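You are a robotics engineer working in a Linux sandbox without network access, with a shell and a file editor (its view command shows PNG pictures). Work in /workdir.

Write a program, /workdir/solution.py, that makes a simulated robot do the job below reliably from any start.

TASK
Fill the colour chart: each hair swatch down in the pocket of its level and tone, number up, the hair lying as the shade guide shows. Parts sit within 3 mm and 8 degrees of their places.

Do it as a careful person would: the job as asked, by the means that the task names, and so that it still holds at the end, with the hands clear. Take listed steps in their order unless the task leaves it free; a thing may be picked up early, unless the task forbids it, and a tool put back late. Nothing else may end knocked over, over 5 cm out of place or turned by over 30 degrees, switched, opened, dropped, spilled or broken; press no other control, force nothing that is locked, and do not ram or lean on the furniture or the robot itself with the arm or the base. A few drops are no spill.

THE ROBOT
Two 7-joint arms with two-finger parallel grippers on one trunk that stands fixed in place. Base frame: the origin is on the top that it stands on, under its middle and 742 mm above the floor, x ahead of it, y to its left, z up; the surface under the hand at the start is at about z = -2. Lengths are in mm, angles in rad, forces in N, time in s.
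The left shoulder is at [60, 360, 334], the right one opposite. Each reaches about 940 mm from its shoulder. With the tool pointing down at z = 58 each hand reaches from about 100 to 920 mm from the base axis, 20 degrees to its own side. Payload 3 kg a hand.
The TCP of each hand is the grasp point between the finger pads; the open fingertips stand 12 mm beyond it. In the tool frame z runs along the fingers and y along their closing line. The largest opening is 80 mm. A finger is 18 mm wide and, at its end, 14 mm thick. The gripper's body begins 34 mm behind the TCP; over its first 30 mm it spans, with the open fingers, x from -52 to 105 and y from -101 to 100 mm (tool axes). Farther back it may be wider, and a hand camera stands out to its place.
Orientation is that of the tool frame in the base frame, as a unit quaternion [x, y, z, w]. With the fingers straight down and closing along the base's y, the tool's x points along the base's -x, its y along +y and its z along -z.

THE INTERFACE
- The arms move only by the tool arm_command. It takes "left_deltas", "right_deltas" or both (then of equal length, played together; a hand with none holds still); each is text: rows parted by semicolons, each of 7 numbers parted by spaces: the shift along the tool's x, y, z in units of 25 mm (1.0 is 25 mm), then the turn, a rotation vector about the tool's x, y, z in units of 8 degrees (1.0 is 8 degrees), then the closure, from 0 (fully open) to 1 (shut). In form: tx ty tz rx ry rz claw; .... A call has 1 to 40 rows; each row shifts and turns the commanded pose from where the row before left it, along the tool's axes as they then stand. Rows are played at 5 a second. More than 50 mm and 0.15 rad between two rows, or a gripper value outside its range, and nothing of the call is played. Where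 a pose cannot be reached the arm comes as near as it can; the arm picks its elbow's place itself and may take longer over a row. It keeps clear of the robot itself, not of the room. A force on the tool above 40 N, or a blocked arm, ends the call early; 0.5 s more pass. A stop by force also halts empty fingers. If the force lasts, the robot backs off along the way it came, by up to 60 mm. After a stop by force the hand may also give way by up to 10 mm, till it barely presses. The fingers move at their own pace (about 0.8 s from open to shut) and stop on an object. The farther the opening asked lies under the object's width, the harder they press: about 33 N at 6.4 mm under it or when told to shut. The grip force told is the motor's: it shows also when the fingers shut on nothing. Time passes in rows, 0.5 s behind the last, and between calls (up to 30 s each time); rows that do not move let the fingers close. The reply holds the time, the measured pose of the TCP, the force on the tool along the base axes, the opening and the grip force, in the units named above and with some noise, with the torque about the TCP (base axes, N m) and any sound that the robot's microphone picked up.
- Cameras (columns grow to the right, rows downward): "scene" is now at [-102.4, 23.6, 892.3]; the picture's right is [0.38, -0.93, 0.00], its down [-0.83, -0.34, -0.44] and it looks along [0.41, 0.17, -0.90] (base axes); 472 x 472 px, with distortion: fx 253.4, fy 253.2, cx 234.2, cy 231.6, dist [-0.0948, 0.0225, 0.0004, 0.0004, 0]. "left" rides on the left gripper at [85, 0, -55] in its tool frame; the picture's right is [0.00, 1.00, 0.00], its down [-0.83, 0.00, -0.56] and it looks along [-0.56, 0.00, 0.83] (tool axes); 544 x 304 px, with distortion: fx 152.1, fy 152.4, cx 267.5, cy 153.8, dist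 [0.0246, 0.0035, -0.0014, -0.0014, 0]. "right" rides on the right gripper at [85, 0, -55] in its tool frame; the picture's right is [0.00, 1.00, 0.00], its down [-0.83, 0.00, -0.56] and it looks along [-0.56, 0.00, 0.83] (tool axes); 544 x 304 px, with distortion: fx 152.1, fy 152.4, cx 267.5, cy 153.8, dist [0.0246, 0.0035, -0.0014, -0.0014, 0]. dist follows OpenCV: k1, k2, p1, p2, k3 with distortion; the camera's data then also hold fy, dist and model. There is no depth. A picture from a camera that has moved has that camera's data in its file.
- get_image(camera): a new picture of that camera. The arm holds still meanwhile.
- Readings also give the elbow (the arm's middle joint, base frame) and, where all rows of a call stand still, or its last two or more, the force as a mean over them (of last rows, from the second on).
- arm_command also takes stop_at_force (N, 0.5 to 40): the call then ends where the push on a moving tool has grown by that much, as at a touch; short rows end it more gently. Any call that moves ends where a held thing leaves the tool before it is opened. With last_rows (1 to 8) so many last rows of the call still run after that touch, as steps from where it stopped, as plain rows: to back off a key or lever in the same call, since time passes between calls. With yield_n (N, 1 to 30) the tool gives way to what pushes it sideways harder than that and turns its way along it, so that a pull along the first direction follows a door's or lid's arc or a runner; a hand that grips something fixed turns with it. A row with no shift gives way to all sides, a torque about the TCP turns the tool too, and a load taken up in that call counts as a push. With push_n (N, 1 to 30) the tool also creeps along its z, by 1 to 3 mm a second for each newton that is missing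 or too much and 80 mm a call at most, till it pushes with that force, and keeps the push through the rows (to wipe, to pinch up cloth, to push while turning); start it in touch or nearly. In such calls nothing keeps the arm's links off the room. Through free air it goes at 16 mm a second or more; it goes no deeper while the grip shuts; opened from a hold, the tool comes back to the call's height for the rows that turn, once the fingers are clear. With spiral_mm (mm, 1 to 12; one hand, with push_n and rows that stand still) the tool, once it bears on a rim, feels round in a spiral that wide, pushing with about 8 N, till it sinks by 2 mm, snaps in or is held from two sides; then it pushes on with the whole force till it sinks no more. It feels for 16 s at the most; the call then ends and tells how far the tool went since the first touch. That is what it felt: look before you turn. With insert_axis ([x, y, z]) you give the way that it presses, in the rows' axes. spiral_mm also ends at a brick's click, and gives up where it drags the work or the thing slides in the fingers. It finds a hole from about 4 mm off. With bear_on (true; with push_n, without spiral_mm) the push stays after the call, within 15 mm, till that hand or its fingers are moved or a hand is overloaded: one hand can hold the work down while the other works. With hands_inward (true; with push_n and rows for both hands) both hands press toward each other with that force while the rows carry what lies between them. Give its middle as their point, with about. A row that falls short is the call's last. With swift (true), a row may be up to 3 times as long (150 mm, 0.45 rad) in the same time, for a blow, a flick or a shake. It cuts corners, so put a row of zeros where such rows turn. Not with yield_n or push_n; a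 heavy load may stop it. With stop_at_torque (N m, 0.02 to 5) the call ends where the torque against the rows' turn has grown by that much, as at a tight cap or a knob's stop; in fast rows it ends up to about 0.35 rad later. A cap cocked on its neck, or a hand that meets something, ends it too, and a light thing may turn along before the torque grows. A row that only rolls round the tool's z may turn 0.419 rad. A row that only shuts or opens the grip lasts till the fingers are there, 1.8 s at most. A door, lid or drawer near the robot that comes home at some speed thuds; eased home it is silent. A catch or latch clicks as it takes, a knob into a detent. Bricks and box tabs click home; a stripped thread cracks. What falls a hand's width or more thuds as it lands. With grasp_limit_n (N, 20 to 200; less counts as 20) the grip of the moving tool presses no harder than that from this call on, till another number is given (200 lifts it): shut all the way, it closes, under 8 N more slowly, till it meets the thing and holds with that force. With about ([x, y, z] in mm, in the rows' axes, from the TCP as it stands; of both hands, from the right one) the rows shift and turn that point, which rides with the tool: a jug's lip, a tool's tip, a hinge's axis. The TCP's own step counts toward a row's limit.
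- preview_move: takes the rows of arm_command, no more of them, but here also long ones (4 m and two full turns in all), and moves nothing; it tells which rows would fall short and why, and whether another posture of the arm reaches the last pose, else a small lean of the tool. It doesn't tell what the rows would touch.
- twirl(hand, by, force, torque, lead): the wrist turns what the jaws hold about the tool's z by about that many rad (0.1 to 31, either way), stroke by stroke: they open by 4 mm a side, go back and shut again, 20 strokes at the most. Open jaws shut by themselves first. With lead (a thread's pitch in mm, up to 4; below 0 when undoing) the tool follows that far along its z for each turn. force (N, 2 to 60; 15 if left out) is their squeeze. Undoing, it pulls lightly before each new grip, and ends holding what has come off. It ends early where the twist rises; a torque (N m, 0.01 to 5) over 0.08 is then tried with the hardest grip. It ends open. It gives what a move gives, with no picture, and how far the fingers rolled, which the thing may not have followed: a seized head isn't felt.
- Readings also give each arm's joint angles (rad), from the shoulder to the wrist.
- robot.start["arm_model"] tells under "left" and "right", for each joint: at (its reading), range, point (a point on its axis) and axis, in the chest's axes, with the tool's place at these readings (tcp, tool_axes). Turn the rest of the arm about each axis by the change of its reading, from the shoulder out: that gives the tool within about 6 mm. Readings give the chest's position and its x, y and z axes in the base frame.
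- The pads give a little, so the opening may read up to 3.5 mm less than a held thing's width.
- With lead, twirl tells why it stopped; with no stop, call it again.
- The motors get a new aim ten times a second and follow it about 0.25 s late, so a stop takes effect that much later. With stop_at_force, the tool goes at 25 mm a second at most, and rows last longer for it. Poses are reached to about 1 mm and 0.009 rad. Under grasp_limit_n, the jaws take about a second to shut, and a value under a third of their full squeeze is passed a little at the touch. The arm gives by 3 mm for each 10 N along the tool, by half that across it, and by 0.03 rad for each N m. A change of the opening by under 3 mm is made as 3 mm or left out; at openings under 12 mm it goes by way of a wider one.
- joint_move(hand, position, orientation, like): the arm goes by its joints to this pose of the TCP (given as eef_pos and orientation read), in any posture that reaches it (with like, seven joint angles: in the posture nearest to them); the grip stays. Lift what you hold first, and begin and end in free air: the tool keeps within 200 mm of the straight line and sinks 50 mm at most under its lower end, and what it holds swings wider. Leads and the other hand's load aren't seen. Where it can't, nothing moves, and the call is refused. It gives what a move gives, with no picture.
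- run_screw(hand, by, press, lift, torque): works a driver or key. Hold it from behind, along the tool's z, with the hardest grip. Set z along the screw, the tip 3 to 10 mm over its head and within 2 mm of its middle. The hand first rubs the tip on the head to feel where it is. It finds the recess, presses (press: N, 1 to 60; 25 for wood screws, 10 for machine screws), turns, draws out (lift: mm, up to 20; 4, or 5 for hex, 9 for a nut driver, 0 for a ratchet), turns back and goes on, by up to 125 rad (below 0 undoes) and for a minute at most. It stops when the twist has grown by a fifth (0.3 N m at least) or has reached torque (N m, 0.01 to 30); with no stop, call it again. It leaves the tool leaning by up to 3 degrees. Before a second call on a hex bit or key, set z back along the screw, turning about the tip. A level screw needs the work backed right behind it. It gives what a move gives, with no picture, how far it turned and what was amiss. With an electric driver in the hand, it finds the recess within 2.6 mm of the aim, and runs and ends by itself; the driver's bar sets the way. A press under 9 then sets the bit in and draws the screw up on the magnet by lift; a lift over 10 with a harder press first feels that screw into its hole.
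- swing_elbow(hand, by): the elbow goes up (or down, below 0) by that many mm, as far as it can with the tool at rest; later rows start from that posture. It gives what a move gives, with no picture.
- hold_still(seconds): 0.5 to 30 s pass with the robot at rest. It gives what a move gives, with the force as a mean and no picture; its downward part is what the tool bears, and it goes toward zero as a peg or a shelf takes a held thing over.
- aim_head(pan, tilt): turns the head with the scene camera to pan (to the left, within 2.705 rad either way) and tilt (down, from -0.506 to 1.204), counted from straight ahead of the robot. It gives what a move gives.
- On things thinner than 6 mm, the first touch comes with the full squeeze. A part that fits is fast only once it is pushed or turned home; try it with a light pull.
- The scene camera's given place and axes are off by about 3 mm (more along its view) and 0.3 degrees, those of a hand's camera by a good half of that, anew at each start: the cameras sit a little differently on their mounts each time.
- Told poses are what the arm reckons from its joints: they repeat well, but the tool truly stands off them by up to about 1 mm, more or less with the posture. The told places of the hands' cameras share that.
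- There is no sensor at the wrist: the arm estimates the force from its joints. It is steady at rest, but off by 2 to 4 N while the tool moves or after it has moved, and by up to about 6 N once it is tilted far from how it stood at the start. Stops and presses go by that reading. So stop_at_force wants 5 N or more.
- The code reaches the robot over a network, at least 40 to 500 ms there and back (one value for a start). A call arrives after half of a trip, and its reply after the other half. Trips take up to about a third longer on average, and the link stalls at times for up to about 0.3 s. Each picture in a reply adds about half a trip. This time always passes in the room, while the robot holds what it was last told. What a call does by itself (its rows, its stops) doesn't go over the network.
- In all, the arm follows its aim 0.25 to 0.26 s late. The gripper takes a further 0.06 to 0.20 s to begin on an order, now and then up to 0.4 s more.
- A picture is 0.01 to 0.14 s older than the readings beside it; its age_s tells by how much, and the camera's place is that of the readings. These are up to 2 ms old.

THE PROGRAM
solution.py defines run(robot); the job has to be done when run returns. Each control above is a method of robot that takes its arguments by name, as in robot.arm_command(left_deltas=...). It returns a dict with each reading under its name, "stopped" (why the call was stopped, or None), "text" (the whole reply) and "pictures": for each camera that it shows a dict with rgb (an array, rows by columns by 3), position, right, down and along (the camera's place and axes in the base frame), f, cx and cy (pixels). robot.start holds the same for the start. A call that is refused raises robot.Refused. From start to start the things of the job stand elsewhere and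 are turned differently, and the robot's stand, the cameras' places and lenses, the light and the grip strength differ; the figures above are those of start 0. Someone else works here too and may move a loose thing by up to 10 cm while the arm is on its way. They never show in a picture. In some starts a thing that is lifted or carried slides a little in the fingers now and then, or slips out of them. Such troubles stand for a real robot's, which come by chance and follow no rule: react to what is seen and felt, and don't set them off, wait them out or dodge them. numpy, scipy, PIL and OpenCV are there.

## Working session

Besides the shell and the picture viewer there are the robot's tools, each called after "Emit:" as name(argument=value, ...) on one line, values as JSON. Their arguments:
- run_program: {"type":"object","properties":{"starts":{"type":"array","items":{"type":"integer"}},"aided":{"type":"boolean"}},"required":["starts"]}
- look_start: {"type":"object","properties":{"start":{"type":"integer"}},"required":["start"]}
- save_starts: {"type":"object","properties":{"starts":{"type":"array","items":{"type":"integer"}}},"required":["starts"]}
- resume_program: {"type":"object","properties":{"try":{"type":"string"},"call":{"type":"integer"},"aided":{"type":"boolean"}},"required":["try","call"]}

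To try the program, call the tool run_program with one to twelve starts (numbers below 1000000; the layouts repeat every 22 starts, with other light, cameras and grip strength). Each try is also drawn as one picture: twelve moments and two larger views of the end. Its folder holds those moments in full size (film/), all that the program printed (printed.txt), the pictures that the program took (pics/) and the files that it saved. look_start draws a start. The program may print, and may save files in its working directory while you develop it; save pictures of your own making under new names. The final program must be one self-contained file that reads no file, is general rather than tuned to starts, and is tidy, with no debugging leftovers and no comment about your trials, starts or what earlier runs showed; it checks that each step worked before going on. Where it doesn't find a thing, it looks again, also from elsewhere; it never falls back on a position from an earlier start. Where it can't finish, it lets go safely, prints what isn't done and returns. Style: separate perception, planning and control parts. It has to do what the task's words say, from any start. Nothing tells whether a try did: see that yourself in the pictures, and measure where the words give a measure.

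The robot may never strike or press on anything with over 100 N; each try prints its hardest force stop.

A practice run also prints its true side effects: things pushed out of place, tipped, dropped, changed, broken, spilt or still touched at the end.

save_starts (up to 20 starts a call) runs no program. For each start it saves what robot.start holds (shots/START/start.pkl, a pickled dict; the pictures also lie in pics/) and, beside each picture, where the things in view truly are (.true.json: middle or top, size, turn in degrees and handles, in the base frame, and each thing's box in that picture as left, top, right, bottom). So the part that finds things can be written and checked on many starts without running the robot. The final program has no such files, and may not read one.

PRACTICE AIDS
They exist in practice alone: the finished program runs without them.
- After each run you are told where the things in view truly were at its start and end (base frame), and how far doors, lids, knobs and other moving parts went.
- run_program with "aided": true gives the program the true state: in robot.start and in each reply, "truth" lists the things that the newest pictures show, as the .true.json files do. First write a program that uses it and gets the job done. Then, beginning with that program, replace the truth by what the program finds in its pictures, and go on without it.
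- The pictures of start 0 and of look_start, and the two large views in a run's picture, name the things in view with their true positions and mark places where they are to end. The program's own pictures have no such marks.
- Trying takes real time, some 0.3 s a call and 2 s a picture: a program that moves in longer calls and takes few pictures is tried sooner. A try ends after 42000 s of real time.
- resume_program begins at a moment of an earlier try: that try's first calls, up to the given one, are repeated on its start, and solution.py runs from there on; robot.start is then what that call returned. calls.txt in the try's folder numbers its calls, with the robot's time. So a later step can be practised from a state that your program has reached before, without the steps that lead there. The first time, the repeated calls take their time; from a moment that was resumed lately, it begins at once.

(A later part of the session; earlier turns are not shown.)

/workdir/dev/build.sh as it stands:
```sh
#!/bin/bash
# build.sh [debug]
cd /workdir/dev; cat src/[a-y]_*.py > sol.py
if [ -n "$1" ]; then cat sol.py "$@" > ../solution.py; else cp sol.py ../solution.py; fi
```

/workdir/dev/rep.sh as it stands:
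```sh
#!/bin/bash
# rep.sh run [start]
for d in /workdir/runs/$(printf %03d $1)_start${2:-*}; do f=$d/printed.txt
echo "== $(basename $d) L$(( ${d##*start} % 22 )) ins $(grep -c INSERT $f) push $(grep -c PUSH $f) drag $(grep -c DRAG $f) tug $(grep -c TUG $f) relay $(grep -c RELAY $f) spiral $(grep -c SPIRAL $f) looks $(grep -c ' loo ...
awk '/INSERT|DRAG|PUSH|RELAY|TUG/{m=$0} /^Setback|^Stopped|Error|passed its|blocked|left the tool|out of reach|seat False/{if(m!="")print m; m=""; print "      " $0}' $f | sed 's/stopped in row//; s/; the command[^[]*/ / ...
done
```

Emit:
run_program(starts=[42,37,36,22,34,33,41,43], aided=true)

```text
start 42: the program ran to its end; ended at 981 s after 529 calls; force stops 0; side effects: none; picture: runs/020_start42/film.png
truly, at the start (base frame, mm): hair swatch middle [485.0, -15.0, 2.0], turned -143.0 degrees; hair swatch middle [411.0, -235.0, 2.0], turned 66.0 degrees; hair swatch middle [62.0, 247.0, 2.0], turned -71.0 degrees; hair swatch middle [157.0, -232.0, 2.0], turned 110.0 degrees; hair swatch middle [216.0, 143.0, 2.0], turned -20.0 degrees; hair swatch middle [349.0, -376.0, 2.0], turned 83.0 degrees; hair swatch middle [489.0, -460.0, 2.0], turned 163.0 degrees; hair swatch middle [378.0, 205.0, 2.0], turned -175.0 degrees; hair swatch middle [209.0, 319.0, 2.0], turned 78.0 degrees; hair swatch middle [143.0, 246.0, 2.0], turned 127.0 degrees; hair swatch middle [362.0, -302.0, 2.0], turned 97.0 degrees; hair swatch middle [92.0, 71.0, 2.0], turned -63.0 degrees; hair swatch middle [308.0, -443.0, 2.0], turned -81.0 degrees; hair swatch middle [358.0, 328.0, 2.0], turned 118.0 degrees; hair swatch middle [506.0, -221.0, 2.0], turned 107.0 degrees; hair swatch middle [430.0, 137.0, 2.0], turned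 81.0 degrees
truly, at the end (base frame, mm): hair swatch middle [414.0, 19.0, 12.0], turned -80.0 degrees; hair swatch middle [422.0, -26.0, 12.0], turned -80.0 degrees; hair swatch middle [430.0, -71.0, 12.0], turned -80.0 degrees; hair swatch middle [438.0, -117.0, 12.0], turned -80.0 degrees; hair swatch middle [346.0, 7.0, 12.0], turned -80.0 degrees; hair swatch middle [354.0, -39.0, 12.0], turned -80.0 degrees; hair swatch middle [362.0, -84.0, 12.0], turned -80.0 degrees; hair swatch middle [370.0, -129.0, 12.0], turned -80.0 degrees; hair swatch middle [278.0, -5.0, 12.0], turned -80.0 degrees; hair swatch middle [286.0, -50.0, 12.0], turned -80.0 degrees; hair swatch middle [294.0, -96.0, 12.0], turned -79.0 degrees; hair swatch middle [302.0, -140.0, 12.0], turned -80.0 degrees; hair swatch middle [209.0, -17.0, 12.0], turned -80.0 degrees; hair swatch middle [218.0, -62.0, 12.0], turned -80.0 degrees; hair swatch middle [226.0, -107.0, 12.0], turned -80.0 degrees; hair swatch middle [233.0, -153.0, 12.0], turned -80.0 degrees
05 0.0 
 978.6    posture right [ 366.1 -392.9  491.8] -0.204 -> -0.11 -0.1 
 979.8    posture right [ 366.1 -392.9  491.8] -0.11 -> -0.014 -0.0 
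All swatches are in their pockets.
cpu 167 pics 104
                                                                                                                                                                                                                                                                                                                                                                                                                                                                                                                                                                                                                                                                                                                                                                                                                                                                                                                                                                                                                                                                                                                                                                                                                                                                                                                                                                                                                                                                                                                                                                                                                                                                                                                                                                                                                                                                                                                                                                                                                                                                                                                                                                                                                                                                                                                                                                                            .

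start 37: the program ran to its end; ended at 1197 s after 570 calls; force stops 0; side effects: none; picture: runs/020_start37/film.png
truly, at the start (base frame, mm): hair swatch middle [521.0, -285.0, 7.0], turned -18.0 degrees; hair swatch middle [55.0, -160.0, 7.0], turned 124.0 degrees; hair swatch middle [323.0, 271.0, 7.0], turned -104.0 degrees; hair swatch middle [259.0, -387.0, 7.0], turned 20.0 degrees; hair swatch middle [473.0, 231.0, 7.0], turned 71.0 degrees; hair swatch middle [435.0, -320.0, 7.0], turned -74.0 degrees; hair swatch middle [277.0, -289.0, 7.0], turned -150.0 degrees; hair swatch middle [534.0, 54.0, 7.0], turned 20.0 degrees; hair swatch middle [189.0, 365.0, 7.0], turned 112.0 degrees; hair swatch middle [342.0, 372.0, 7.0], turned 68.0 degrees; hair swatch middle [448.0, -195.0, 7.0], turned -144.0 degrees; hair swatch middle [107.0, 105.0, 7.0], turned -172.0 degrees; hair swatch middle [369.0, -202.0, 7.0], turned 68.0 degrees; hair swatch middle [541.0, -54.0, 7.0], turned -2.0 degrees; hair swatch middle [158.0, -168.0, 7.0], turned -12.0 degrees; hair swatch middle [127.0, -88.0, 7.0], turned 153.0 degrees
truly, at the end (base frame, mm): hair swatch middle [468.0, 28.0, 17.0], turned -90.0 degrees; hair swatch middle [468.0, -19.0, 17.0], turned -91.0 degrees; hair swatch middle [468.0, -65.0, 17.0], turned -91.0 degrees; hair swatch middle [468.0, -110.0, 17.0], turned -90.0 degrees; hair swatch middle [399.0, 27.0, 17.0], turned -90.0 degrees; hair swatch middle [399.0, -18.0, 17.0], turned -91.0 degrees; hair swatch middle [399.0, -64.0, 17.0], turned -91.0 degrees; hair swatch middle [398.0, -110.0, 17.0], turned -90.0 degrees; hair swatch middle [330.0, 28.0, 17.0], turned -90.0 degrees; hair swatch middle [330.0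, -18.0, 17.0], turned -91.0 degrees; hair swatch middle [329.0, -65.0, 17.0], turned -90.0 degrees; hair swatch middle [329.0, -111.0, 17.0], turned -90.0 degrees; hair swatch middle [261.0, 28.0, 17.0], turned -90.0 degrees; hair swatch middle [261.0, -19.0, 17.0], turned -90.0 degrees; hair swatch middle [261.0, -64.0, 17.0], turned -91.0 degrees; hair swatch middle [260.0, -110.0, 17.0], turned -90.0 degrees
1(0.98/0.9/1.0) 8.3(0.98/1.5/1.6) 10.4(0.99/1.8/4.6) 6.3(0.97/1.1/0.7) 2.4s
1195.8    posture right [ 368.  -391.2  494.2] -0.131 -> -0.005 -0.0 
All swatches are in their pockets.
cpu 222 pics 113
                                                                                                                                                                                                                                                                                                                                                                                                                                                                                                                                                                                                                                                                                                                                                                                                                                                                                                                                                                                                                                                                                                                                                                                                                                                                                                                                                                                                                                                                                                                                                                                                                                                                                                                                                                                                                                                          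                                                                                                                                                                                                                                                                                                                                                                                                                                                                                                                                  .

start 36: the program ran to its end; ended at 1152 s after 635 calls; force stops 0; side effects: none; picture: runs/020_start36/film.png
truly, at the start (base frame, mm): hair swatch middle [448.0, 6.0, 7.0], turned -8.0 degrees; hair swatch middle [92.0, 112.0, 7.0], turned -126.0 degrees; hair swatch middle [590.0, 307.0, 7.0], turned -173.0 degrees; hair swatch middle [154.0, -90.0, 7.0], turned 58.0 degrees; hair swatch middle [35.0, -90.0, 7.0], turned 114.0 degrees; hair swatch middle [272.0, -55.0, 7.0], turned 95.0 degrees; hair swatch middle [501.0, 81.0, 7.0], turned 127.0 degrees; hair swatch middle [512.0, 350.0, 7.0], turned -71.0 degrees; hair swatch middle [305.0, 384.0, 7.0], turned 121.0 degrees; hair swatch middle [382.0, -111.0, 7.0], turned -104.0 degrees; hair swatch middle [344.0, 509.0, 7.0], turned 78.0 degrees; hair swatch middle [328.0, -180.0, 7.0], turned 156.0 degrees; hair swatch middle [393.0, 362.0, 7.0], turned -129.0 degrees; hair swatch middle [229.0, -256.0, 7.0], turned -111.0 degrees; hair swatch middle [526.0, 550.0, 7.0], turned -60.0 degrees; shade guide middle [631.0, 36.0, 131.0], turned -124.0 degrees
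truly, at the end (base frame, mm): hair swatch middle [461.0, 137.0, 17.0], turned -123.0 degrees; hair swatch middle [435.0, 99.0, 17.0], turned -124.0 degrees; hair swatch middle [410.0, 60.0, 17.0], turned -124.0 degrees; hair swatch middle [385.0, 22.0, 17.0], turned -122.0 degrees; hair swatch middle [404.0, 176.0, 17.0], turned -125.0 degrees; hair swatch middle [378.0, 137.0, 17.0], turned -124.0 degrees; hair swatch middle [353.0, 98.0, 17.0], turned -123.0 degrees; hair swatch middle [327.0, 61.0, 17.0], turned -124.0 degrees; hair swatch middle [346.0, 212.0, 17.0], turned -124.0 degrees; hair swatch middle [320.0, 175.0, 17.0], turned -123.0 degrees; hair swatch middle [295.0, 136.0, 17.0], turned -123.0 degrees; hair swatch middle [269.0, 98.0, 17.0], turned -124.0 degrees; hair swatch middle [288.0, 251.0, 17.0], turned -123.0 degrees; hair swatch middle [263.0, 213.0, 17.0], turned -124.0 degrees; hair swatch middle [237.0, 174.0, 17.0], turned -123.0 degrees; hair swatch middle [213.0, 136.0, 17.0], turned -124.0 degrees
3 -> 0.0 0.03 
1149.3    posture left [367.7 392.  493.7] -0.281 -> -0.136 -0.14 
1150.5    posture left [367.7 392.  493.7] -0.136 -> -0.01 0.0 
All swatches are in their pockets.
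cpu 222 pics 123
                                                                                                                                                                                                                                                                                                                                                                                                                                                                                                                                                                                                                                                                                                                                                                                                                                                                                                                                                                                                                                                                                                                                                                                                                                                                                                                                                                                                                                                                                                                                                                                                                                                                                                                                                                                                                                                                                                                                                                                                                                                                                                                                                                                                                                                                                                                                                                                            .

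start 22: the program ran to its end; ended at 824 s after 462 calls; force stops 0; side effects: none; picture: runs/020_start22/film.png
truly, at the start (base frame, mm): hair swatch middle [267.0, -138.0, 7.0], turned 44.0 degrees; hair swatch middle [124.0, -99.0, 7.0], turned 20.0 degrees; hair swatch middle [272.0, 408.0, 7.0], turned 174.0 degrees; hair swatch middle [93.0, -4.0, 7.0], turned 123.0 degrees; hair swatch middle [387.0, 387.0, 7.0], turned -3.0 degrees; hair swatch middle [194.0, -82.0, 7.0], turned 23.0 degrees; hair swatch middle [39.0, 228.0, 7.0], turned -127.0 degrees; hair swatch middle [485.0, 420.0, 7.0], turned -104.0 degrees; hair swatch middle [556.0, 247.0, 7.0], turned 142.0 degrees; hair swatch middle [458.0, 334.0, 7.0], turned 101.0 degrees; hair swatch middle [252.0, -45.0, 7.0], turned -148.0 degrees; hair swatch middle [629.0, 447.0, 7.0], turned -116.0 degrees; hair swatch middle [128.0, 118.0, 7.0], turned -27.0 degrees; hair swatch middle [395.0, 577.0, 7.0], turned 150.0 degrees; hair swatch middle [184.0, 31.0, 7.0], turned -117.0 degrees; hair swatch middle [697.0, 195.0, 7.0], turned 155.0 degrees
truly, at the end (base frame, mm): hair swatch middle [469.0, 114.0, 17.0], turned -134.0 degrees; hair swatch middle [437.0, 80.0, 17.0], turned -133.0 degrees; hair swatch middle [406.0, 47.0, 17.0], turned -133.0 degrees; hair swatch middle [374.0, 14.0, 17.0], turned -134.0 degrees; hair swatch middle [420.0, 161.0, 17.0], turned -134.0 degrees; hair swatch middle [388.0, 128.0, 17.0], turned -134.0 degrees; hair swatch middle [355.0, 96.0, 17.0], turned -134.0 degrees; hair swatch middle [324.0, 63.0, 17.0], turned -134.0 degrees; hair swatch middle [370.0, 210.0, 17.0], turned -134.0 degrees; hair swatch middle [338.0,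 177.0, 17.0], turned -135.0 degrees; hair swatch middle [306.0, 143.0, 17.0], turned -134.0 degrees; hair swatch middle [274.0, 111.0, 17.0], turned -134.0 degrees; hair swatch middle [321.0, 258.0, 17.0], turned -134.0 degrees; hair swatch middle [289.0, 224.0, 17.0], turned -134.0 degrees; hair swatch middle [256.0, 191.0, 17.0], turned -134.0 degrees; hair swatch middle [224.0, 158.0, 17.0], turned -133.0 degrees
98/1.1/1.8) 2.9s
 810.9 #457 look [271. 177.  17.] 0 
 815.5    read 8.6(0.99/1.7/2.5) 6.6(0.99/1.7/2.9) 10.6(0.99/1.5/2.6) 4.6(0.99/1.7/5.5) 2.7s
All swatches are in their pockets.
cpu 144 pics 95
                                                                                                                                                                                                                                                                                                                                                                                                                                                                                                                                                                                                                                                                                                                                                                                                                                                                                                                                                                                                                                                                                                                                                                                                                                                                                                                                                                                                                                                                                                                                                                                                                                                                                                                                                                                                                                                     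                                                                                                                                                                                                                                                                                                                                                                                                                                                                                                                                       .

start 34: the program ran to its end; ended at 751 s after 447 calls; force stops 0; side effects: none; picture: runs/020_start34/film.png
truly, at the start (base frame, mm): hair swatch middle [302.0, 21.0, 2.0], turned -76.0 degrees; hair swatch middle [268.0, -58.0, 2.0], turned 21.0 degrees; hair swatch middle [263.0, -162.0, 2.0], turned 147.0 degrees; hair swatch middle [398.0, 522.0, 2.0], turned 160.0 degrees; hair swatch middle [456.0, -60.0, 2.0], turned -51.0 degrees; hair swatch middle [341.0, -204.0, 2.0], turned 8.0 degrees; hair swatch middle [559.0, 553.0, 2.0], turned 57.0 degrees; hair swatch middle [494.0, 506.0, 2.0], turned -157.0 degrees; hair swatch middle [341.0, 406.0, 2.0], turned -79.0 degrees; hair swatch middle [389.0, -31.0, 2.0], turned -166.0 degrees; hair swatch middle [507.0, -126.0, 2.0], turned 13.0 degrees; hair swatch middle [443.0, 451.0, 2.0], turned -166.0 degrees; hair swatch middle [478.0, 37.0, 2.0], turned 89.0 degrees; hair swatch middle [268.0, 456.0, 2.0], turned -176.0 degrees; shade guide middle [679.0, 239.0, 126.0], turned -84.0 degrees
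truly, at the end (base frame, mm): hair swatch middle [452.0, 271.0, 12.0], turned -84.0 degrees; hair swatch middle [457.0, 226.0, 12.0], turned -84.0 degrees; hair swatch middle [461.0, 180.0, 12.0], turned -84.0 degrees; hair swatch middle [466.0, 135.0, 12.0], turned -84.0 degrees; hair swatch middle [384.0, 264.0, 12.0], turned -84.0 degrees; hair swatch middle [387.0, 218.0, 12.0], turned -84.0 degrees; hair swatch middle [392.0, 173.0, 12.0], turned -84.0 degrees; hair swatch middle [397.0, 128.0, 12.0], turned -84.0 degrees; hair swatch middle [314.0, 258.0, 12.0], turned -84.0 degrees; hair swatch middle [319.0, 212.0, 12.0], turned -85.0 degrees; hair swatch middle [324.0, 167.0, 12.0], turned -85.0 degrees; hair swatch middle [329.0, 120.0, 12.0], turned -84.0 degrees; hair swatch middle [245.0, 251.0, 12.0], turned -85.0 degrees; hair swatch middle [250.0, 205.0, 12.0], turned -84.0 degrees; hair swatch middle [255.0, 159.0, 12.0], turned -84.0 degrees; hair swatch middle [260.0, 113.0, 12.0], turned -83.0 degrees
63 -> 0.271 0.22 
 744.9    posture left [336.2 213.2  63.5] 0.271 -> 0.014 -0.0 
 749.8    posture left [368.5 390.1 495.3] -0.157 -> -0.005 0.0 
All swatches are in their pockets.
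cpu 126 pics 89
                                                                                                                                                                                                                                                                                                                                                                                                                                                                                                                                                                                                                                                                                                                                                                                                                                                                                                                                                                                                                                                                                                                                                                                                                                                                                                                                                                                                                                                                                                                                                                                                                                                                                                                                                                                                                                                                                                                                                                                                                                                                                                                                                                                                                                                                                                                                                                                            .

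start 33: the program ran to its end; ended at 837 s after 507 calls; force stops 0; side effects: none; picture: runs/020_start33/film.png
truly, at the start (base frame, mm): hair swatch middle [308.0, -287.0, 6.0], turned 91.0 degrees; hair swatch middle [371.0, -430.0, 6.0], turned -38.0 degrees; hair swatch middle [315.0, 124.0, 6.0], turned -55.0 degrees; hair swatch middle [367.0, -345.0, 6.0], turned -18.0 degrees; hair swatch middle [160.0, 210.0, 6.0], turned 113.0 degrees; hair swatch middle [449.0, -330.0, 6.0], turned -30.0 degrees; hair swatch middle [211.0, -265.0, 6.0], turned 9.0 degrees; hair swatch middle [433.0, 108.0, 6.0], turned 48.0 degrees; hair swatch middle [519.0, 123.0, 6.0], turned -35.0 degrees; hair swatch middle [132.0, 106.0, 6.0], turned 8.0 degrees; hair swatch middle [79.0, -108.0, 6.0], turned 131.0 degrees; hair swatch middle [368.0, 224.0, 6.0], turned -164.0 degrees; hair swatch middle [201.0, -183.0, 6.0], turned 21.0 degrees; hair swatch middle [562.0, 202.0, 6.0], turned 99.0 degrees; hair swatch middle [476.0, 213.0, 6.0], turned 165.0 degrees; shade guide middle [611.0, -84.0, 130.0], turned -106.0 degrees
truly, at the end (base frame, mm): hair swatch middle [439.0, -30.0, 16.0], turned -105.0 degrees; hair swatch middle [428.0, -74.0, 16.0], turned -105.0 degrees; hair swatch middle [415.0, -118.0, 16.0], turned -105.0 degrees; hair swatch middle [404.0, -164.0, 16.0], turned -104.0 degrees; hair swatch middle [372.0, -12.0, 16.0], turned -105.0 degrees; hair swatch middle [360.0, -56.0, 16.0], turned -105.0 degrees; hair swatch middle [349.0, -100.0, 16.0], turned -105.0 degrees; hair swatch middle [337.0, -146.0, 16.0], turned -105.0 degrees; hair swatch middle [305.0, 5.0, 16.0], turned -105.0 degrees; hair swatch middle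 [294.0, -38.0, 16.0], turned -105.0 degrees; hair swatch middle [282.0, -84.0, 16.0], turned -104.0 degrees; hair swatch middle [270.0, -127.0, 16.0], turned -105.0 degrees; hair swatch middle [238.0, 23.0, 16.0], turned -105.0 degrees; hair swatch middle [227.0, -21.0, 16.0], turned -105.0 degrees; hair swatch middle [215.0, -65.0, 16.0], turned -105.0 degrees; hair swatch middle [204.0, -111.0, 16.0], turned -104.0 degrees
 -> -0.162 -0.18 
 832.8    posture left [351.4 284.5 408.6] -0.162 -> 0.01 -0.0 
 835.6    posture left [368.5 391.1 493.2] -0.164 -> -0.003 0.0 
All swatches are in their pockets.
cpu 139 pics 94
                                                                                                                                                                                                                                                                                                                                                                                                                                                                                                                                                                                                                                                                                                                                                                                                                                                                                                                                                                                                                                                                                                                                                                                                                                                                                                                                                                                                                                                                                                                                                                                                                                                                                                                                                                                                                                            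                                                                                                                                                                                                                                                                                                                                                                                                                                                                                                                                                .

start 41: the program ran to its end; ended at 1084 s after 629 calls; force stops 0; side effects: none; picture: runs/020_start41/film.png
truly, at the start (base frame, mm): hair swatch middle [333.0, -97.0, 4.0], turned -10.0 degrees; hair swatch middle [116.0, -162.0, 4.0], turned 139.0 degrees; hair swatch middle [246.0, 475.0, 4.0], turned 170.0 degrees; hair swatch middle [231.0, -178.0, 4.0], turned -7.0 degrees; hair swatch middle [199.0, 275.0, 4.0], turned -42.0 degrees; hair swatch middle [431.0, -231.0, 4.0], turned 154.0 degrees; hair swatch middle [465.0, -147.0, 4.0], turned 177.0 degrees; hair swatch middle [499.0, 444.0, 4.0], turned 136.0 degrees; hair swatch middle [519.0, 264.0, 4.0], turned 26.0 degrees; hair swatch middle [413.0, 484.0, 4.0], turned -10.0 degrees; hair swatch middle [322.0, -251.0, 4.0], turned -45.0 degrees; hair swatch middle [334.0, 413.0, 4.0], turned 117.0 degrees; hair swatch middle [120.0, 74.0, 4.0], turned 163.0 degrees; hair swatch middle [167.0, 190.0, 4.0], turned -63.0 degrees; hair swatch middle [182.0, -286.0, 4.0], turned 52.0 degrees; hair swatch middle [563.0, 169.0, 4.0], turned -172.0 degrees
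truly, at the end (base frame, mm): hair swatch middle [495.0, 95.0, 14.0], turned -105.0 degrees; hair swatch middle [483.0, 50.0, 14.0], turned -105.0 degrees; hair swatch middle [471.0, 5.0, 14.0], turned -104.0 degrees; hair swatch middle [460.0, -39.0, 14.0], turned -105.0 degrees; hair swatch middle [428.0, 112.0, 14.0], turned -105.0 degrees; hair swatch middle [416.0, 68.0, 14.0], turned -105.0 degrees; hair swatch middle [405.0, 23.0, 14.0], turned -105.0 degrees; hair swatch middle [393.0, -22.0, 14.0], turned -105.0 degrees; hair swatch middle [362.0, 130.0, 14.0], turned -105.0 degrees; hair swatch middle [350.0, 85.0, 14.0], turned -105.0 degrees; hair swatch middle [338.0, 41.0, 14.0], turned -105.0 degrees; hair swatch middle [327.0, -4.0, 14.0], turned -105.0 degrees; hair swatch middle [295.0, 148.0, 14.0], turned -105.0 degrees; hair swatch middle [283.0, 102.0, 14.0], turned -102.0 degrees; hair swatch middle [271.0, 58.0, 14.0], turned -104.0 degrees; hair swatch middle [260.0, 13.0, 14.0], turned -105.0 degrees
1.0/0.7) 1.4s
1082.2    posture left [368.4 391.6 494.4] -0.244 -> -0.117 -0.12 
1083.3    posture left [368.4 391.6 494.4] -0.117 -> -0.012 0.0 
All swatches are in their pockets.
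cpu 213 pics 118
                                                                                                                                                                                                                                                                                                                                                                                                                                                                                                                                                                                                                                                                                                                                                                                                                                                                                                                                                                                                                                                                                                                                                                                                                                                                                                                                                                                                                                                                                                                                                                                                                                                                                                                                                                                                                                                                                                                                                                                                                                                                                                                                                                                                                                                                                                                                                                                            .

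start 43: the program ran to its end; ended at 722 s after 389 calls; force stops 0; side effects: none; picture: runs/020_start43/film.png
truly, at the start (base frame, mm): hair swatch middle [230.0, -222.0, 4.0], turned -147.0 degrees; hair swatch middle [342.0, -266.0, 4.0], turned 12.0 degrees; hair swatch middle [264.0, 273.0, 4.0], turned 75.0 degrees; hair swatch middle [436.0, -282.0, 4.0], turned 112.0 degrees; hair swatch middle [362.0, 355.0, 4.0], turned 51.0 degrees; hair swatch middle [322.0, -195.0, 4.0], turned 142.0 degrees; hair swatch middle [457.0, -405.0, 4.0], turned -80.0 degrees; hair swatch middle [345.0, 181.0, 4.0], turned -143.0 degrees; hair swatch middle [221.0, 193.0, 4.0], turned -163.0 degrees; hair swatch middle [517.0, 159.0, 4.0], turned -107.0 degrees; hair swatch middle [534.0, -366.0, 4.0], turned -20.0 degrees; hair swatch middle [128.0, 256.0, 4.0], turned -69.0 degrees; hair swatch middle [365.0, -372.0, 4.0], turned 66.0 degrees; hair swatch middle [385.0, 267.0, 4.0], turned -119.0 degrees; hair swatch middle [398.0, -196.0, 4.0], turned -51.0 degrees; hair swatch middle [116.0, 37.0, 4.0], turned -114.0 degrees
truly, at the end (base frame, mm): hair swatch middle [474.0, 47.0, 14.0], turned -79.0 degrees; hair swatch middle [483.0, 1.0, 14.0], turned -80.0 degrees; hair swatch middle [492.0, -45.0, 14.0], turned -79.0 degrees; hair swatch middle [501.0, -89.0, 14.0], turned -79.0 degrees; hair swatch middle [407.0, 33.0, 14.0], turned -79.0 degrees; hair swatch middle [415.0, -12.0, 14.0], turned -79.0 degrees; hair swatch middle [424.0, -57.0, 14.0], turned -79.0 degrees; hair swatch middle [433.0, -103.0, 14.0], turned -79.0 degrees; hair swatch middle [339.0, 20.0, 14.0], turned -79.0 degrees; hair swatch middle [348.0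, -25.0, 14.0], turned -79.0 degrees; hair swatch middle [356.0, -71.0, 14.0], turned -79.0 degrees; hair swatch middle [365.0, -116.0, 14.0], turned -79.0 degrees; hair swatch middle [271.0, 6.0, 14.0], turned -79.0 degrees; hair swatch middle [280.0, -38.0, 14.0], turned -79.0 degrees; hair swatch middle [289.0, -84.0, 14.0], turned -79.0 degrees; hair swatch middle [298.0, -129.0, 14.0], turned -79.0 degrees
02 -0.0 
 719.1    posture right [ 367.6 -391.8  492.4] -0.25 -> -0.126 -0.13 
 720.4    posture right [ 367.6 -391.8  492.4] -0.126 -> -0.01 -0.0 
All swatches are in their pockets.
cpu 95 pics 83
                                                                                                                                                                                                                                                                                                                                                                                                                                                                                                                                                                                                                                                                                                                                                                                                                                                                                                                                                                                                                                                                                                                                                                                                                                                                                                                                                                                                                                                                                                                                                                                                                                                                                                                                                                                                                                                           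                                                                                                                                                                                                                                                                                                                                                                                                                                                                                                                                 .
```

```bash
cd /workdir/dev; ./rep.sh 20 '*' 20
```

```text
== 020_start22 L0 ins 16 push 0 drag 0 tug 3 relay 2 spiral 4 looks 13 post 27 prev 0 slid 3 | cpu 144 pics 95 | All swatches are in their pockets.
== 020_start33 L11 ins 16 push 1 drag 0 tug 0 relay 4 spiral 4 looks 15 post 61 prev 0 slid 2 | cpu 139 pics 94 | All swatches are in their pockets.
 761.3 #457 RELAY 8.4 left cost 9.1 [107.2 -51.3 -2.7] 135.2 h0 p44 op32 turn0 [ 222.4 -229.9 -2.6] 180.0
 775.8 STOP #465 10 (left hand): the held thing left the tool [225.3, -229.8, 69.7] [-0.7, -0.4, -0.5] 0.0
 Setback: the arm was stopped on its way.
== 020_start34 L12 ins 16 push 0 drag 0 tug 1 relay 2 spiral 6 looks 11 post 31 prev 0 slid 1 | cpu 126 pics 89 | All swatches are in their pockets.
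 275.4 #176 INSERT 8.4 left cost 0.6 [393.4 -50. -7. ] -166.0 h-90 p0 
 316.9 seat False [-0.48 0.83 -1.58] F [-0.4 -2.6 8.6] 19.2
== 020_start36 L14 ins 18 push 1 drag 0 tug 1 relay 6 spiral 5 looks 33 post 62 prev 0 slid 2 | cpu 222 pics 123 | All swatches are in their pockets.
 310.6 #182 INSERT 10.6 left cost 1.5 [543.1 560.3 -1.8] -60.0 h-90 p12 
 326.5 STOP #193 18 (left hand): the held thing left the tool [235.5, 132.5, 59.9] [0.8, -0.7, 0.9] 0.0
 Setback: the arm was stopped on its way.
 838.3 #468 RELAY 6.1 right cost 6.6 [108.1 100.7 -1.6] -125.5 h0 p32 op32 turn0 [190.2 -11.9 -1.7] -135.0
 872.6 STOP #486 6 (right hand): the held thing left the tool [192.1, -10.5, 44.0] [-0.3, -0.2, 1.0] 0.0
 907.9 #512 TUG 4.3 left cost 12.6 [169.6 448.8 -1.7] -104.1 h-55 p45 op40 turn0 [256.2 473.5 -1.7] -104.1
 Setback: swatch 4.3 isn't where it was thought to be.
== 020_start37 L15 ins 16 push 1 drag 0 tug 1 relay 6 spiral 5 looks 23 post 52 prev 0 slid 2 | cpu 222 pics 113 | All swatches are in their pockets.
== 020_start41 L19 ins 22 push 0 drag 0 tug 1 relay 5 spiral 10 looks 31 post 81 prev 9 slid 6 | cpu 213 pics 118 | All swatches are in their pockets.
 387.5 #255 INSERT 6.6 right cost 1.8 [185. 198.8 -4.9] -63.2 h-90 p0 
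 Setback: there is no clear way.
 417.8 #277 INSERT 6.6 right cost 2.8 [185.2 199.2 -4.5] -63.5 h90 p0 
 Setback: there is no clear way.
 424.8 #287 INSERT 4.6 right cost 3.7 [114.8 54.7 -5.7] 162.9 h-90 p-24 
 Setback: swatch 4.6 isn't where it was thought to be.
 599.4 #380 INSERT 6.6 right cost 4.8 [185.3 199.2 -4.8] -63.5 h-90 p0 
 Setback: there is no clear way.
 700.1 #432 INSERT 6.6 right cost 5.8 [185.2 199.2 -5.3] -63.6 h90 p0 
 719.0 STOP #439 out of reach, approached as far as the arm can: row 4 (row 4: the arm would meet the robot's body; short by 5.0 mm and 0.0 rad)
 Setback: the fingers met something at swatch 6.6.
== 020_start42 L20 ins 19 push 1 drag 1 tug 1 relay 3 spiral 3 looks 23 post 49 prev 3 slid 0 | cpu 167 pics 104 | All swatches are in their pockets.
 419.9 #250 INSERT 10.1 left cost 2.8 [ 138.5 -238.4 -7.5] 110.4 h-90 p-12 
 422.9 STOP #254 out of reach, approached as far as the arm can: row 4 (row 4: the arm would meet the robot's body; short by 5.0 mm and 0.0 rad)
 Setback: the fingers met something at swatch 10.1.
 500.6 #304 INSERT 10.1 left cost 5.3 [ 138.3 -238.4 -8. ] 110.5 h-90 p-12 
 532.6 STOP #310 out of reach, approached as far as the arm can: row 5 (row 5: the arm would meet the robot's body; short by 4.0 mm and 0.0 rad)
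 Setback: the fingers met something at swatch 10.1.
 679.3 #380 INSERT 10.1 left cost 7.9 [ 138.3 -238.8 -7.4] 110.4 h-90 p-12 
 Setback: there is no clear way.
== 020_start43 L21 ins 17 push 0 drag 1 tug 0 relay 0 spiral 3 looks 10 post 22 prev 0 slid 3 | cpu 95 pics 83 | All swatches are in their pockets.
 137.4 #83 INSERT 8.3 right cost 0.0 [ 476. -401.5 -4.6] -79.5 h-90 p0 
 Setback: swatch 8.3 isn't where it was thought to be.
```

View /workdir/runs/020_start41/film.png

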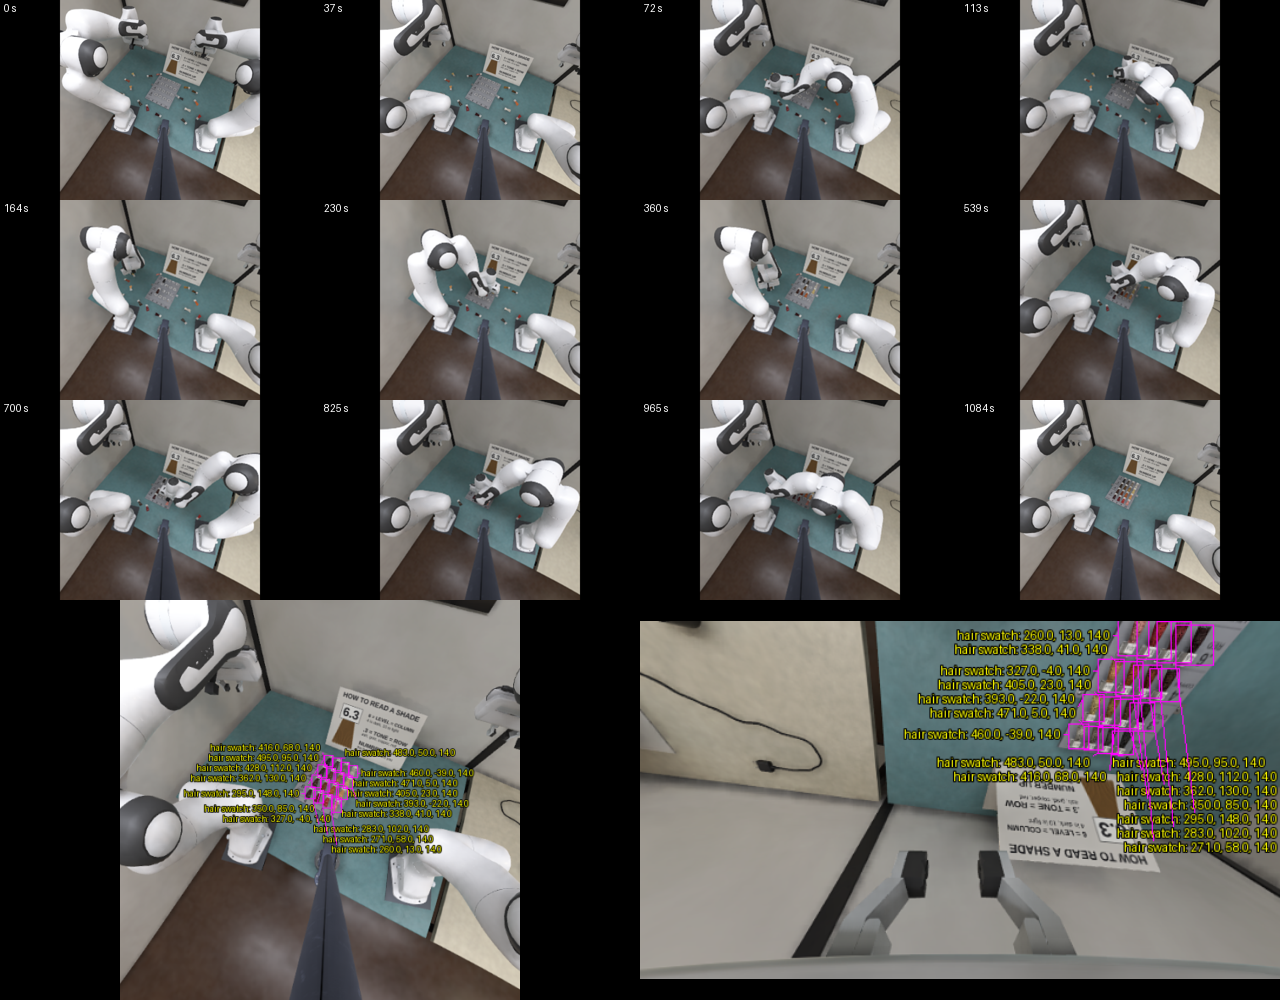

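```bash
cd /workdir/runs; grep -n 'PREVIEW' 020_start41/printed.txt | cut -c1-330 | head -12; sed -n '/#432 INSERT 6.6/,+14p' 020_start41/printed.txt | cut -c1-260; echo; sed -n '/#250 INSERT 10.1/,+8p' 020_start42/printed.txt | cut -c1-260; grep -n 'PREVIEW' 020_start42/printed.txt | cut -c1-330
```

```text
148: 410.1    PREVIEW right hand would fall short: row 23, 24 (row 23: the arm would meet the robot's body; short by 7.0 mm and 0.0 rad; no clear posture reaches the last pose from here; it do ... d; no clear posture reaches the last pose from here; it does with the tool turned by [-0.122, 0.227, 0.0] rad about the base axes)
149: 410.1    PREVIEW right hand would fall short: row 24, 25 (row 24: the arm would meet the robot's body; short by 7.0 mm and 0.0 rad; no clear posture reaches the last pose from here; it do ... d; no clear posture reaches the last pose from here; it does with the tool turned by [-0.122, 0.227, 0.0] rad about the base axes)
150: 410.1    PREVIEW right hand would fall short: row 24, 25 (row 24: the arm would meet the robot's body; short by 7.0 mm and 0.0 rad; no clear posture reaches the last pose from here; it do ... d; no clear posture reaches the last pose from here; it does with the tool turned by [-0.122, 0.227, 0.0] rad about the base axes)
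158: 422.7    PREVIEW right hand would fall short: row 29 (row 29: the arm would meet the robot's body; short by 1.0 mm and 0.07 rad; no clear posture reaches the last pose from here; it does  ... ad; no clear posture reaches the last pose from here; it does with the tool turned by [0.227, 0.122, 0.0] rad about the base axes)
159: 422.7    PREVIEW right hand would fall short: row 29 (row 29: the arm would meet the robot's body; short by 2.0 mm and 0.122 rad; no clear posture reaches the last pose from here; it does ... ad; no clear posture reaches the last pose from here; it does with the tool turned by [0.227, 0.122, 0.0] rad about the base axes)
160: 422.7    PREVIEW right hand would fall short: row 29 (row 29: the arm would meet the robot's body; short by 2.0 mm and 0.07 rad; no clear posture reaches the last pose from here; it does  ... ad; no clear posture reaches the last pose from here; it does with the tool turned by [0.227, 0.122, 0.0] rad about the base axes)
216: 618.4    PREVIEW right hand would fall short: row 23, 24 (row 23: the arm would meet the robot's body; short by 8.0 mm and 0.0 rad; no clear posture reaches the last pose from here; it do ... d; no clear posture reaches the last pose from here; it does with the tool turned by [-0.122, 0.227, 0.0] rad about the base axes)
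217: 618.4    PREVIEW right hand would fall short: row 24, 25 (row 24: the arm would meet the robot's body; short by 7.0 mm and 0.0 rad; no clear posture reaches the last pose from here; it do ... d; no clear posture reaches the last pose from here; it does with the tool turned by [-0.122, 0.227, 0.0] rad about the base axes)
218: 618.4    PREVIEW right hand would fall short: row 24, 25 (row 24: the arm would meet the robot's body; short by 10.0 mm and 0.0 rad; no clear posture reaches the last pose from here; it d ... d; no clear posture reaches the last pose from here; it does with the tool turned by [-0.122, 0.227, 0.0] rad about the base axes)
 700.1 #432 INSERT 6.6 right cost 5.8 [185.2 199.2  -5.3] -63.6 h90 p0 
 700.1    posture right [279.3   7.7  56.1] 0.55 -> 0.349 0.37 
 714.4    posture right [279.3   7.7  56.1] 0.349 -> 0.216 0.19 
 715.5    posture right [279.3   7.7  56.1] 0.216 -> 0.045 0.01 
 719.0    read 6.6(0.99/0.9/0.5) 4.3(0.99/1.5/3.4) 1.6s
 719.0    STOP #439 out of reach, approached as far as the arm can: row 4 (row 4: the arm would meet the robot's body; short by 5.0 mm and 0.0 rad)
ri [186.6, 197.7, 43.0] [0.2, 0.6, 1.6] 32.2
Setback: the fingers met something at swatch 6.6.
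 722.8 #440 look [186. 199.   4.] 0 
 724.9    read 6.6(0.99/1.4/1.7) 4.6(0.99/1.3/3.0) 1.5s
 724.9 #443 RELAY 6.6 right cost 6.2 [185.  199.   -4.9] -63.4 h0 p0 op32 turn0 [161.2 162.8  -4.9] 45.0
 743.4    read  0.5s
 743.4 #446 look [185. 199.  -5.] 0 
 746.4    posture right [222.6 220.4  74.1] -0.288 -> 0.016 -0.0 
 749.0    read 6.6(0.99/1.4/1.4) 1.1s

 419.9 #250 INSERT 10.1 left cost 2.8 [ 138.5 -238.4   -7.5] 110.4 h-90 p-12 
 422.9    read 10.1(0.98/1.1/0.7) 0.7s
 422.9    STOP #254 out of reach, approached as far as the arm can: row 4 (row 4: the arm would meet the robot's body; short by 5.0 mm and 0.0 rad)
ri [140.3, -237.5, 41.5] [0.1, 1.2, 0.7] 32.3
Setback: the fingers met something at swatch 10.1.
 426.1 #255 look [ 138. -239.    2.] 0 
 432.2    read 10.6(0.99/1.3/1.9) 8.6(0.98/1.3/1.1) 10.1(0.99/2.0/4.4) 2.7s
 432.2 #258 INSERT 4.6 right cost 1.9 [ 328.4 -440.2   -8.4] -80.5 h-90 p12 
 438.4    posture left [321.7 191.8 351.2] -0.178 -> -0.002 -0.01 
200: 692.9    PREVIEW left hand would fall short: row 32 (row 32: the arm would meet the robot's body; short by 3.0 mm and 0.017 rad; no clear posture reaches the last pose from here; it does  ... no clear posture reaches the last pose from here; it does with the tool turned by [-0.244, -0.087, 0.052] rad about the base axes)
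201: 692.9    PREVIEW left hand would fall short: row 33 (row 33: the arm would meet the robot's body; short by 3.0 mm and 0.017 rad; no clear posture reaches the last pose from here; it does  ... no clear posture reaches the last pose from here; it does with the tool turned by [-0.244, -0.087, 0.052] rad about the base axes)
202: 692.9    PREVIEW left hand would fall short: row 33 (row 33: the arm would meet the robot's body; short by 3.0 mm and 0.017 rad; no clear posture reaches the last pose from here; it does  ... no clear posture reaches the last pose from here; it does with the tool turned by [-0.244, -0.087, 0.052] rad about the base axes)
```

```bash
cd /workdir/runs; sed -n '/#176 INSERT 8.4/,+22p' 020_start34/printed.txt | cut -c1-230; cd ../dev; cat setup.py; cat logs.py; cat ex10.py
```

```text
 275.4 #176 INSERT 8.4 left cost 0.6 [393.4 -50.   -7. ] -166.0 h-90 p0 
 280.2    read 4.6(0.97/1.3/2.5) 8.4(0.99/3.1/4.0) 1.0s
 282.7    read 8.4(0.98/1.5/1.7) 0.2s
 287.7    grip 19.2
 292.6    held [-2.16 -1.41 -0.66] [-6.09  7.97 -3.5 ] [0.31] [0.64] 
 292.6    pocket [ 0.89 -0.27  0.45]
 297.9    STOP #193 stopped in row 7 (left hand): the force on the tool changed by as much as was asked; the commanded pose now lies on the row's line [344.9, 168.2, 24.0] [-0.1, -1.6, 0.7] 19.2
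 299.9    SPIRAL ['ouch: [0.4, 1.0, -0.1]']
 316.9    seat False [-0.48  0.83 -1.58] F [-0.4 -2.6  8.6] 19.2
 319.1    held [-0.05 -0.79 -1.08] [-1.1   0.24  0.03] [0.35] [0.96] 
 319.1    pocket [ 0.91 -0.16  0.41]
 324.2    STOP #203 stopped in row 5 (left hand): the force on the tool changed by as much as was asked; the commanded pose now lies on the row's line [344.9, 167.4, 27.1] [-0.5, -1.7, -0.5] 19.2
 325.8    STOP #204 stopped in row 2 (left hand): it sank and bears again, or is held from two sides; the commanded pose is now the measured one [344.0, 168.3, 23.6] [1.5, -0.5, -0.5] 19.2
 325.8    SPIRAL ['uch: [-0.8, 1.0, -3.1]']
 332.9    seat True [ 0.05  0.7  -1.32] F [ 1.5 -0.5 -0.5] 19.2
 335.6    read 8.4(0.98/1.6/1.7) 0.5s
 335.6 #207 INSERT 4.3 left cost 0.8 [391.3 503.5  -6.5] 160.7 h-90 p0 
 341.1    read 4.3(0.99/3.1/7.2) 10.6(0.95/1.1/0.8) 6.4(0.97/1.3/0.9) 6.6(0.98/1.7/2.5) 2.4s
 344.4    read 4.3(0.98/1.5/3.8) 0.3s
 349.7    grip 19.2
 355.6    held [-0.12 -0.6   0.18] [-0.37 -0.01  0.14] [0.94] [0.97] 
 355.6    pocket [ 0.58 -0.43  0.12]
 360.8    STOP #224 stopped in row 7 (left hand): the force on the tool changed by as much as was asked; the commanded pose now lies on the row's line [403.8, 266.1, 22.1] [-0.3, 0.2, 0.9] 19.2
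from common import load,truth,pickle,loadpic
from sol import *
import time,sys
np.set_printoptions(suppress=True,precision=2,linewidth=200)
S=pickle.load(open('/workdir/dev/scenes.pkl','rb'))
def desc(g): 
    h,l=heading_and_lean(g.tool);return 'h%d pitch %d'%(round(np.degrees(h)),round(np.degrees(np.arcsin(g.tool[2,0]))))
def setup(i):
    s=load(i);c,g,o=S[i];ch=Chart(c);chest=pose_of(s['chest position'])
    arms={h:Arm(s['arm_model'][h],chest) for h in HANDS};sc=Scene(Table(*o),ch,g);pl=Planner(arms,sc)
    P=[level_pose(*t['centre'][:2],c[2,3],np.radians(t['yaw']))@shift(0,20) for t in truth(i) if t['name']=='hair swatch']
    perm=np.random.default_rng(i).permutation(16)
    sc.swatches=[Swatch(p,np.eye(16)[k]) for p,k in zip(P,perm)]
    return sc,pl
def only(sc,x,y):
    sc.swatches=[min(sc.swatches,key=lambda w:length(place_of(w.pose)[:2]-(x,y)))];return sc.swatches[0]
from common import *
from sol import *
import glob,time,sys
np.set_printoptions(suppress=True,precision=2,linewidth=200)
def runlog(n,st='*'):
    d=glob.glob('/workdir/runs/%03d_start%s'%(int(n),st))[0];L=pickle.load(open(d+'/log.pkl','rb'))
    F=[f for f in sorted(glob.glob(d+'/pics/*.png'),key=lambda f:int(f.split('/')[-1].split('_')[0])) if '/000_' not in f]
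    assert len(F)==len(L),(len(F),len(L))
    for l,f in zip(L,F): l['file']=f
    return L
def view(l,hide=True):
    p=loadpic(l['file'])
    if l['cam']=='scene': return View(p)
    v=View(p,l['mount'] if np.ndim(l['mount'])==2 else pose_of(l['mount']),l['blur'])
    if hide: v.hide_gripper(l['tool'],l['width'])
    return v
def crop(v,P,half=30,k=8,lines=()):
    c=v.project(P).round().astype(int)-half
    M=np.array([[k,0,-k*c[0]+(k-1)/2],[0,k,-k*c[1]+(k-1)/2]],float)
    im=cv2.warpAffine(v.rgb[:,:,::-1].astype(np.uint8),M,(2*half*k,)*2,flags=cv2.INTER_CUBIC)
    for L,col in zip(lines,((0,0,255),(0,255,0),(255,0,0),(0,255,255))*9): cv2.polylines(im,[(16*(v.project(L)@M[:,:2].T+M[:,2])).astype(np.int32)],True,col,1,cv2.LINE_AA,4)
    return im
def mont(ims,cols,f='/workdir/tmp/a.png'):
    ims=list(ims);ims+=[ims[0]*0]*(-len(ims)%cols);cv2.imwrite(f,np.vstack([np.hstack(ims[i:i+cols]) for i in range(0,len(ims),cols)]))
TOP=np.array([(-10,-8,18),(10,-8,18),(10,8,18),(-10,8,18.)])


def true_list(job,name):
    job.picture(name);return [t for t in DBG['truth'] if t['name']=='hair swatch']
def _run(robot):
    job=Job(robot);job.find_scene();key=round(robot.start['pictures']['scene']['position'][0],1)
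    rng=np.random.default_rng(int(abs(key)*10));sc,pl=job.scene,job.planner;job.survey();n=[0,0];pick=job.pick
    def bad_pick(m):
        pick(m);n[0]+=m.kind=='insert'
        if m.kind!='insert' or n[0]<4 or n[1]>=8 or rng.random()<.5: return
        n[1]+=1;hand=job.hands[m.hand];room=pl.room(m.hand)
        for _ in range(400):
            x=rng.uniform(-90,90) if n[1]%3 else rng.choice([-1,1])*rng.uniform(100,260)
            roll=rng.choice([0,.45,-.45])
            P=sc.chart.pose@level_pose(x,rng.uniform(-120,110),LIFT+12*(roll!=0),rng.normal(0,.8));T=P@inverse(job.held)@pose_of(turn=rng.normal(0,.12,3)+(roll,0,0))
            if np.isfinite(room.judge(T[None],20)[0]): break
        job.go(m.hand,T);hand.grip(26);hand.grip(0)
        T=true_list(job,m.hand);_p('DROP',[(t['centre'],t['yaw'],t['tilt']) for t in T if t['tilt']>2])
        raise Setback('dropped on purpose')
    job.pick=bad_pick
    for _ in range(MOST_ROUNDS):
        if job.undone(): job.work_off();job.survey()
    job.park();print('Not in',job.undone())
```

```bash
cd /workdir/dev; ./build.sh dbg.py ex10.py
```

```text
(no output)
```

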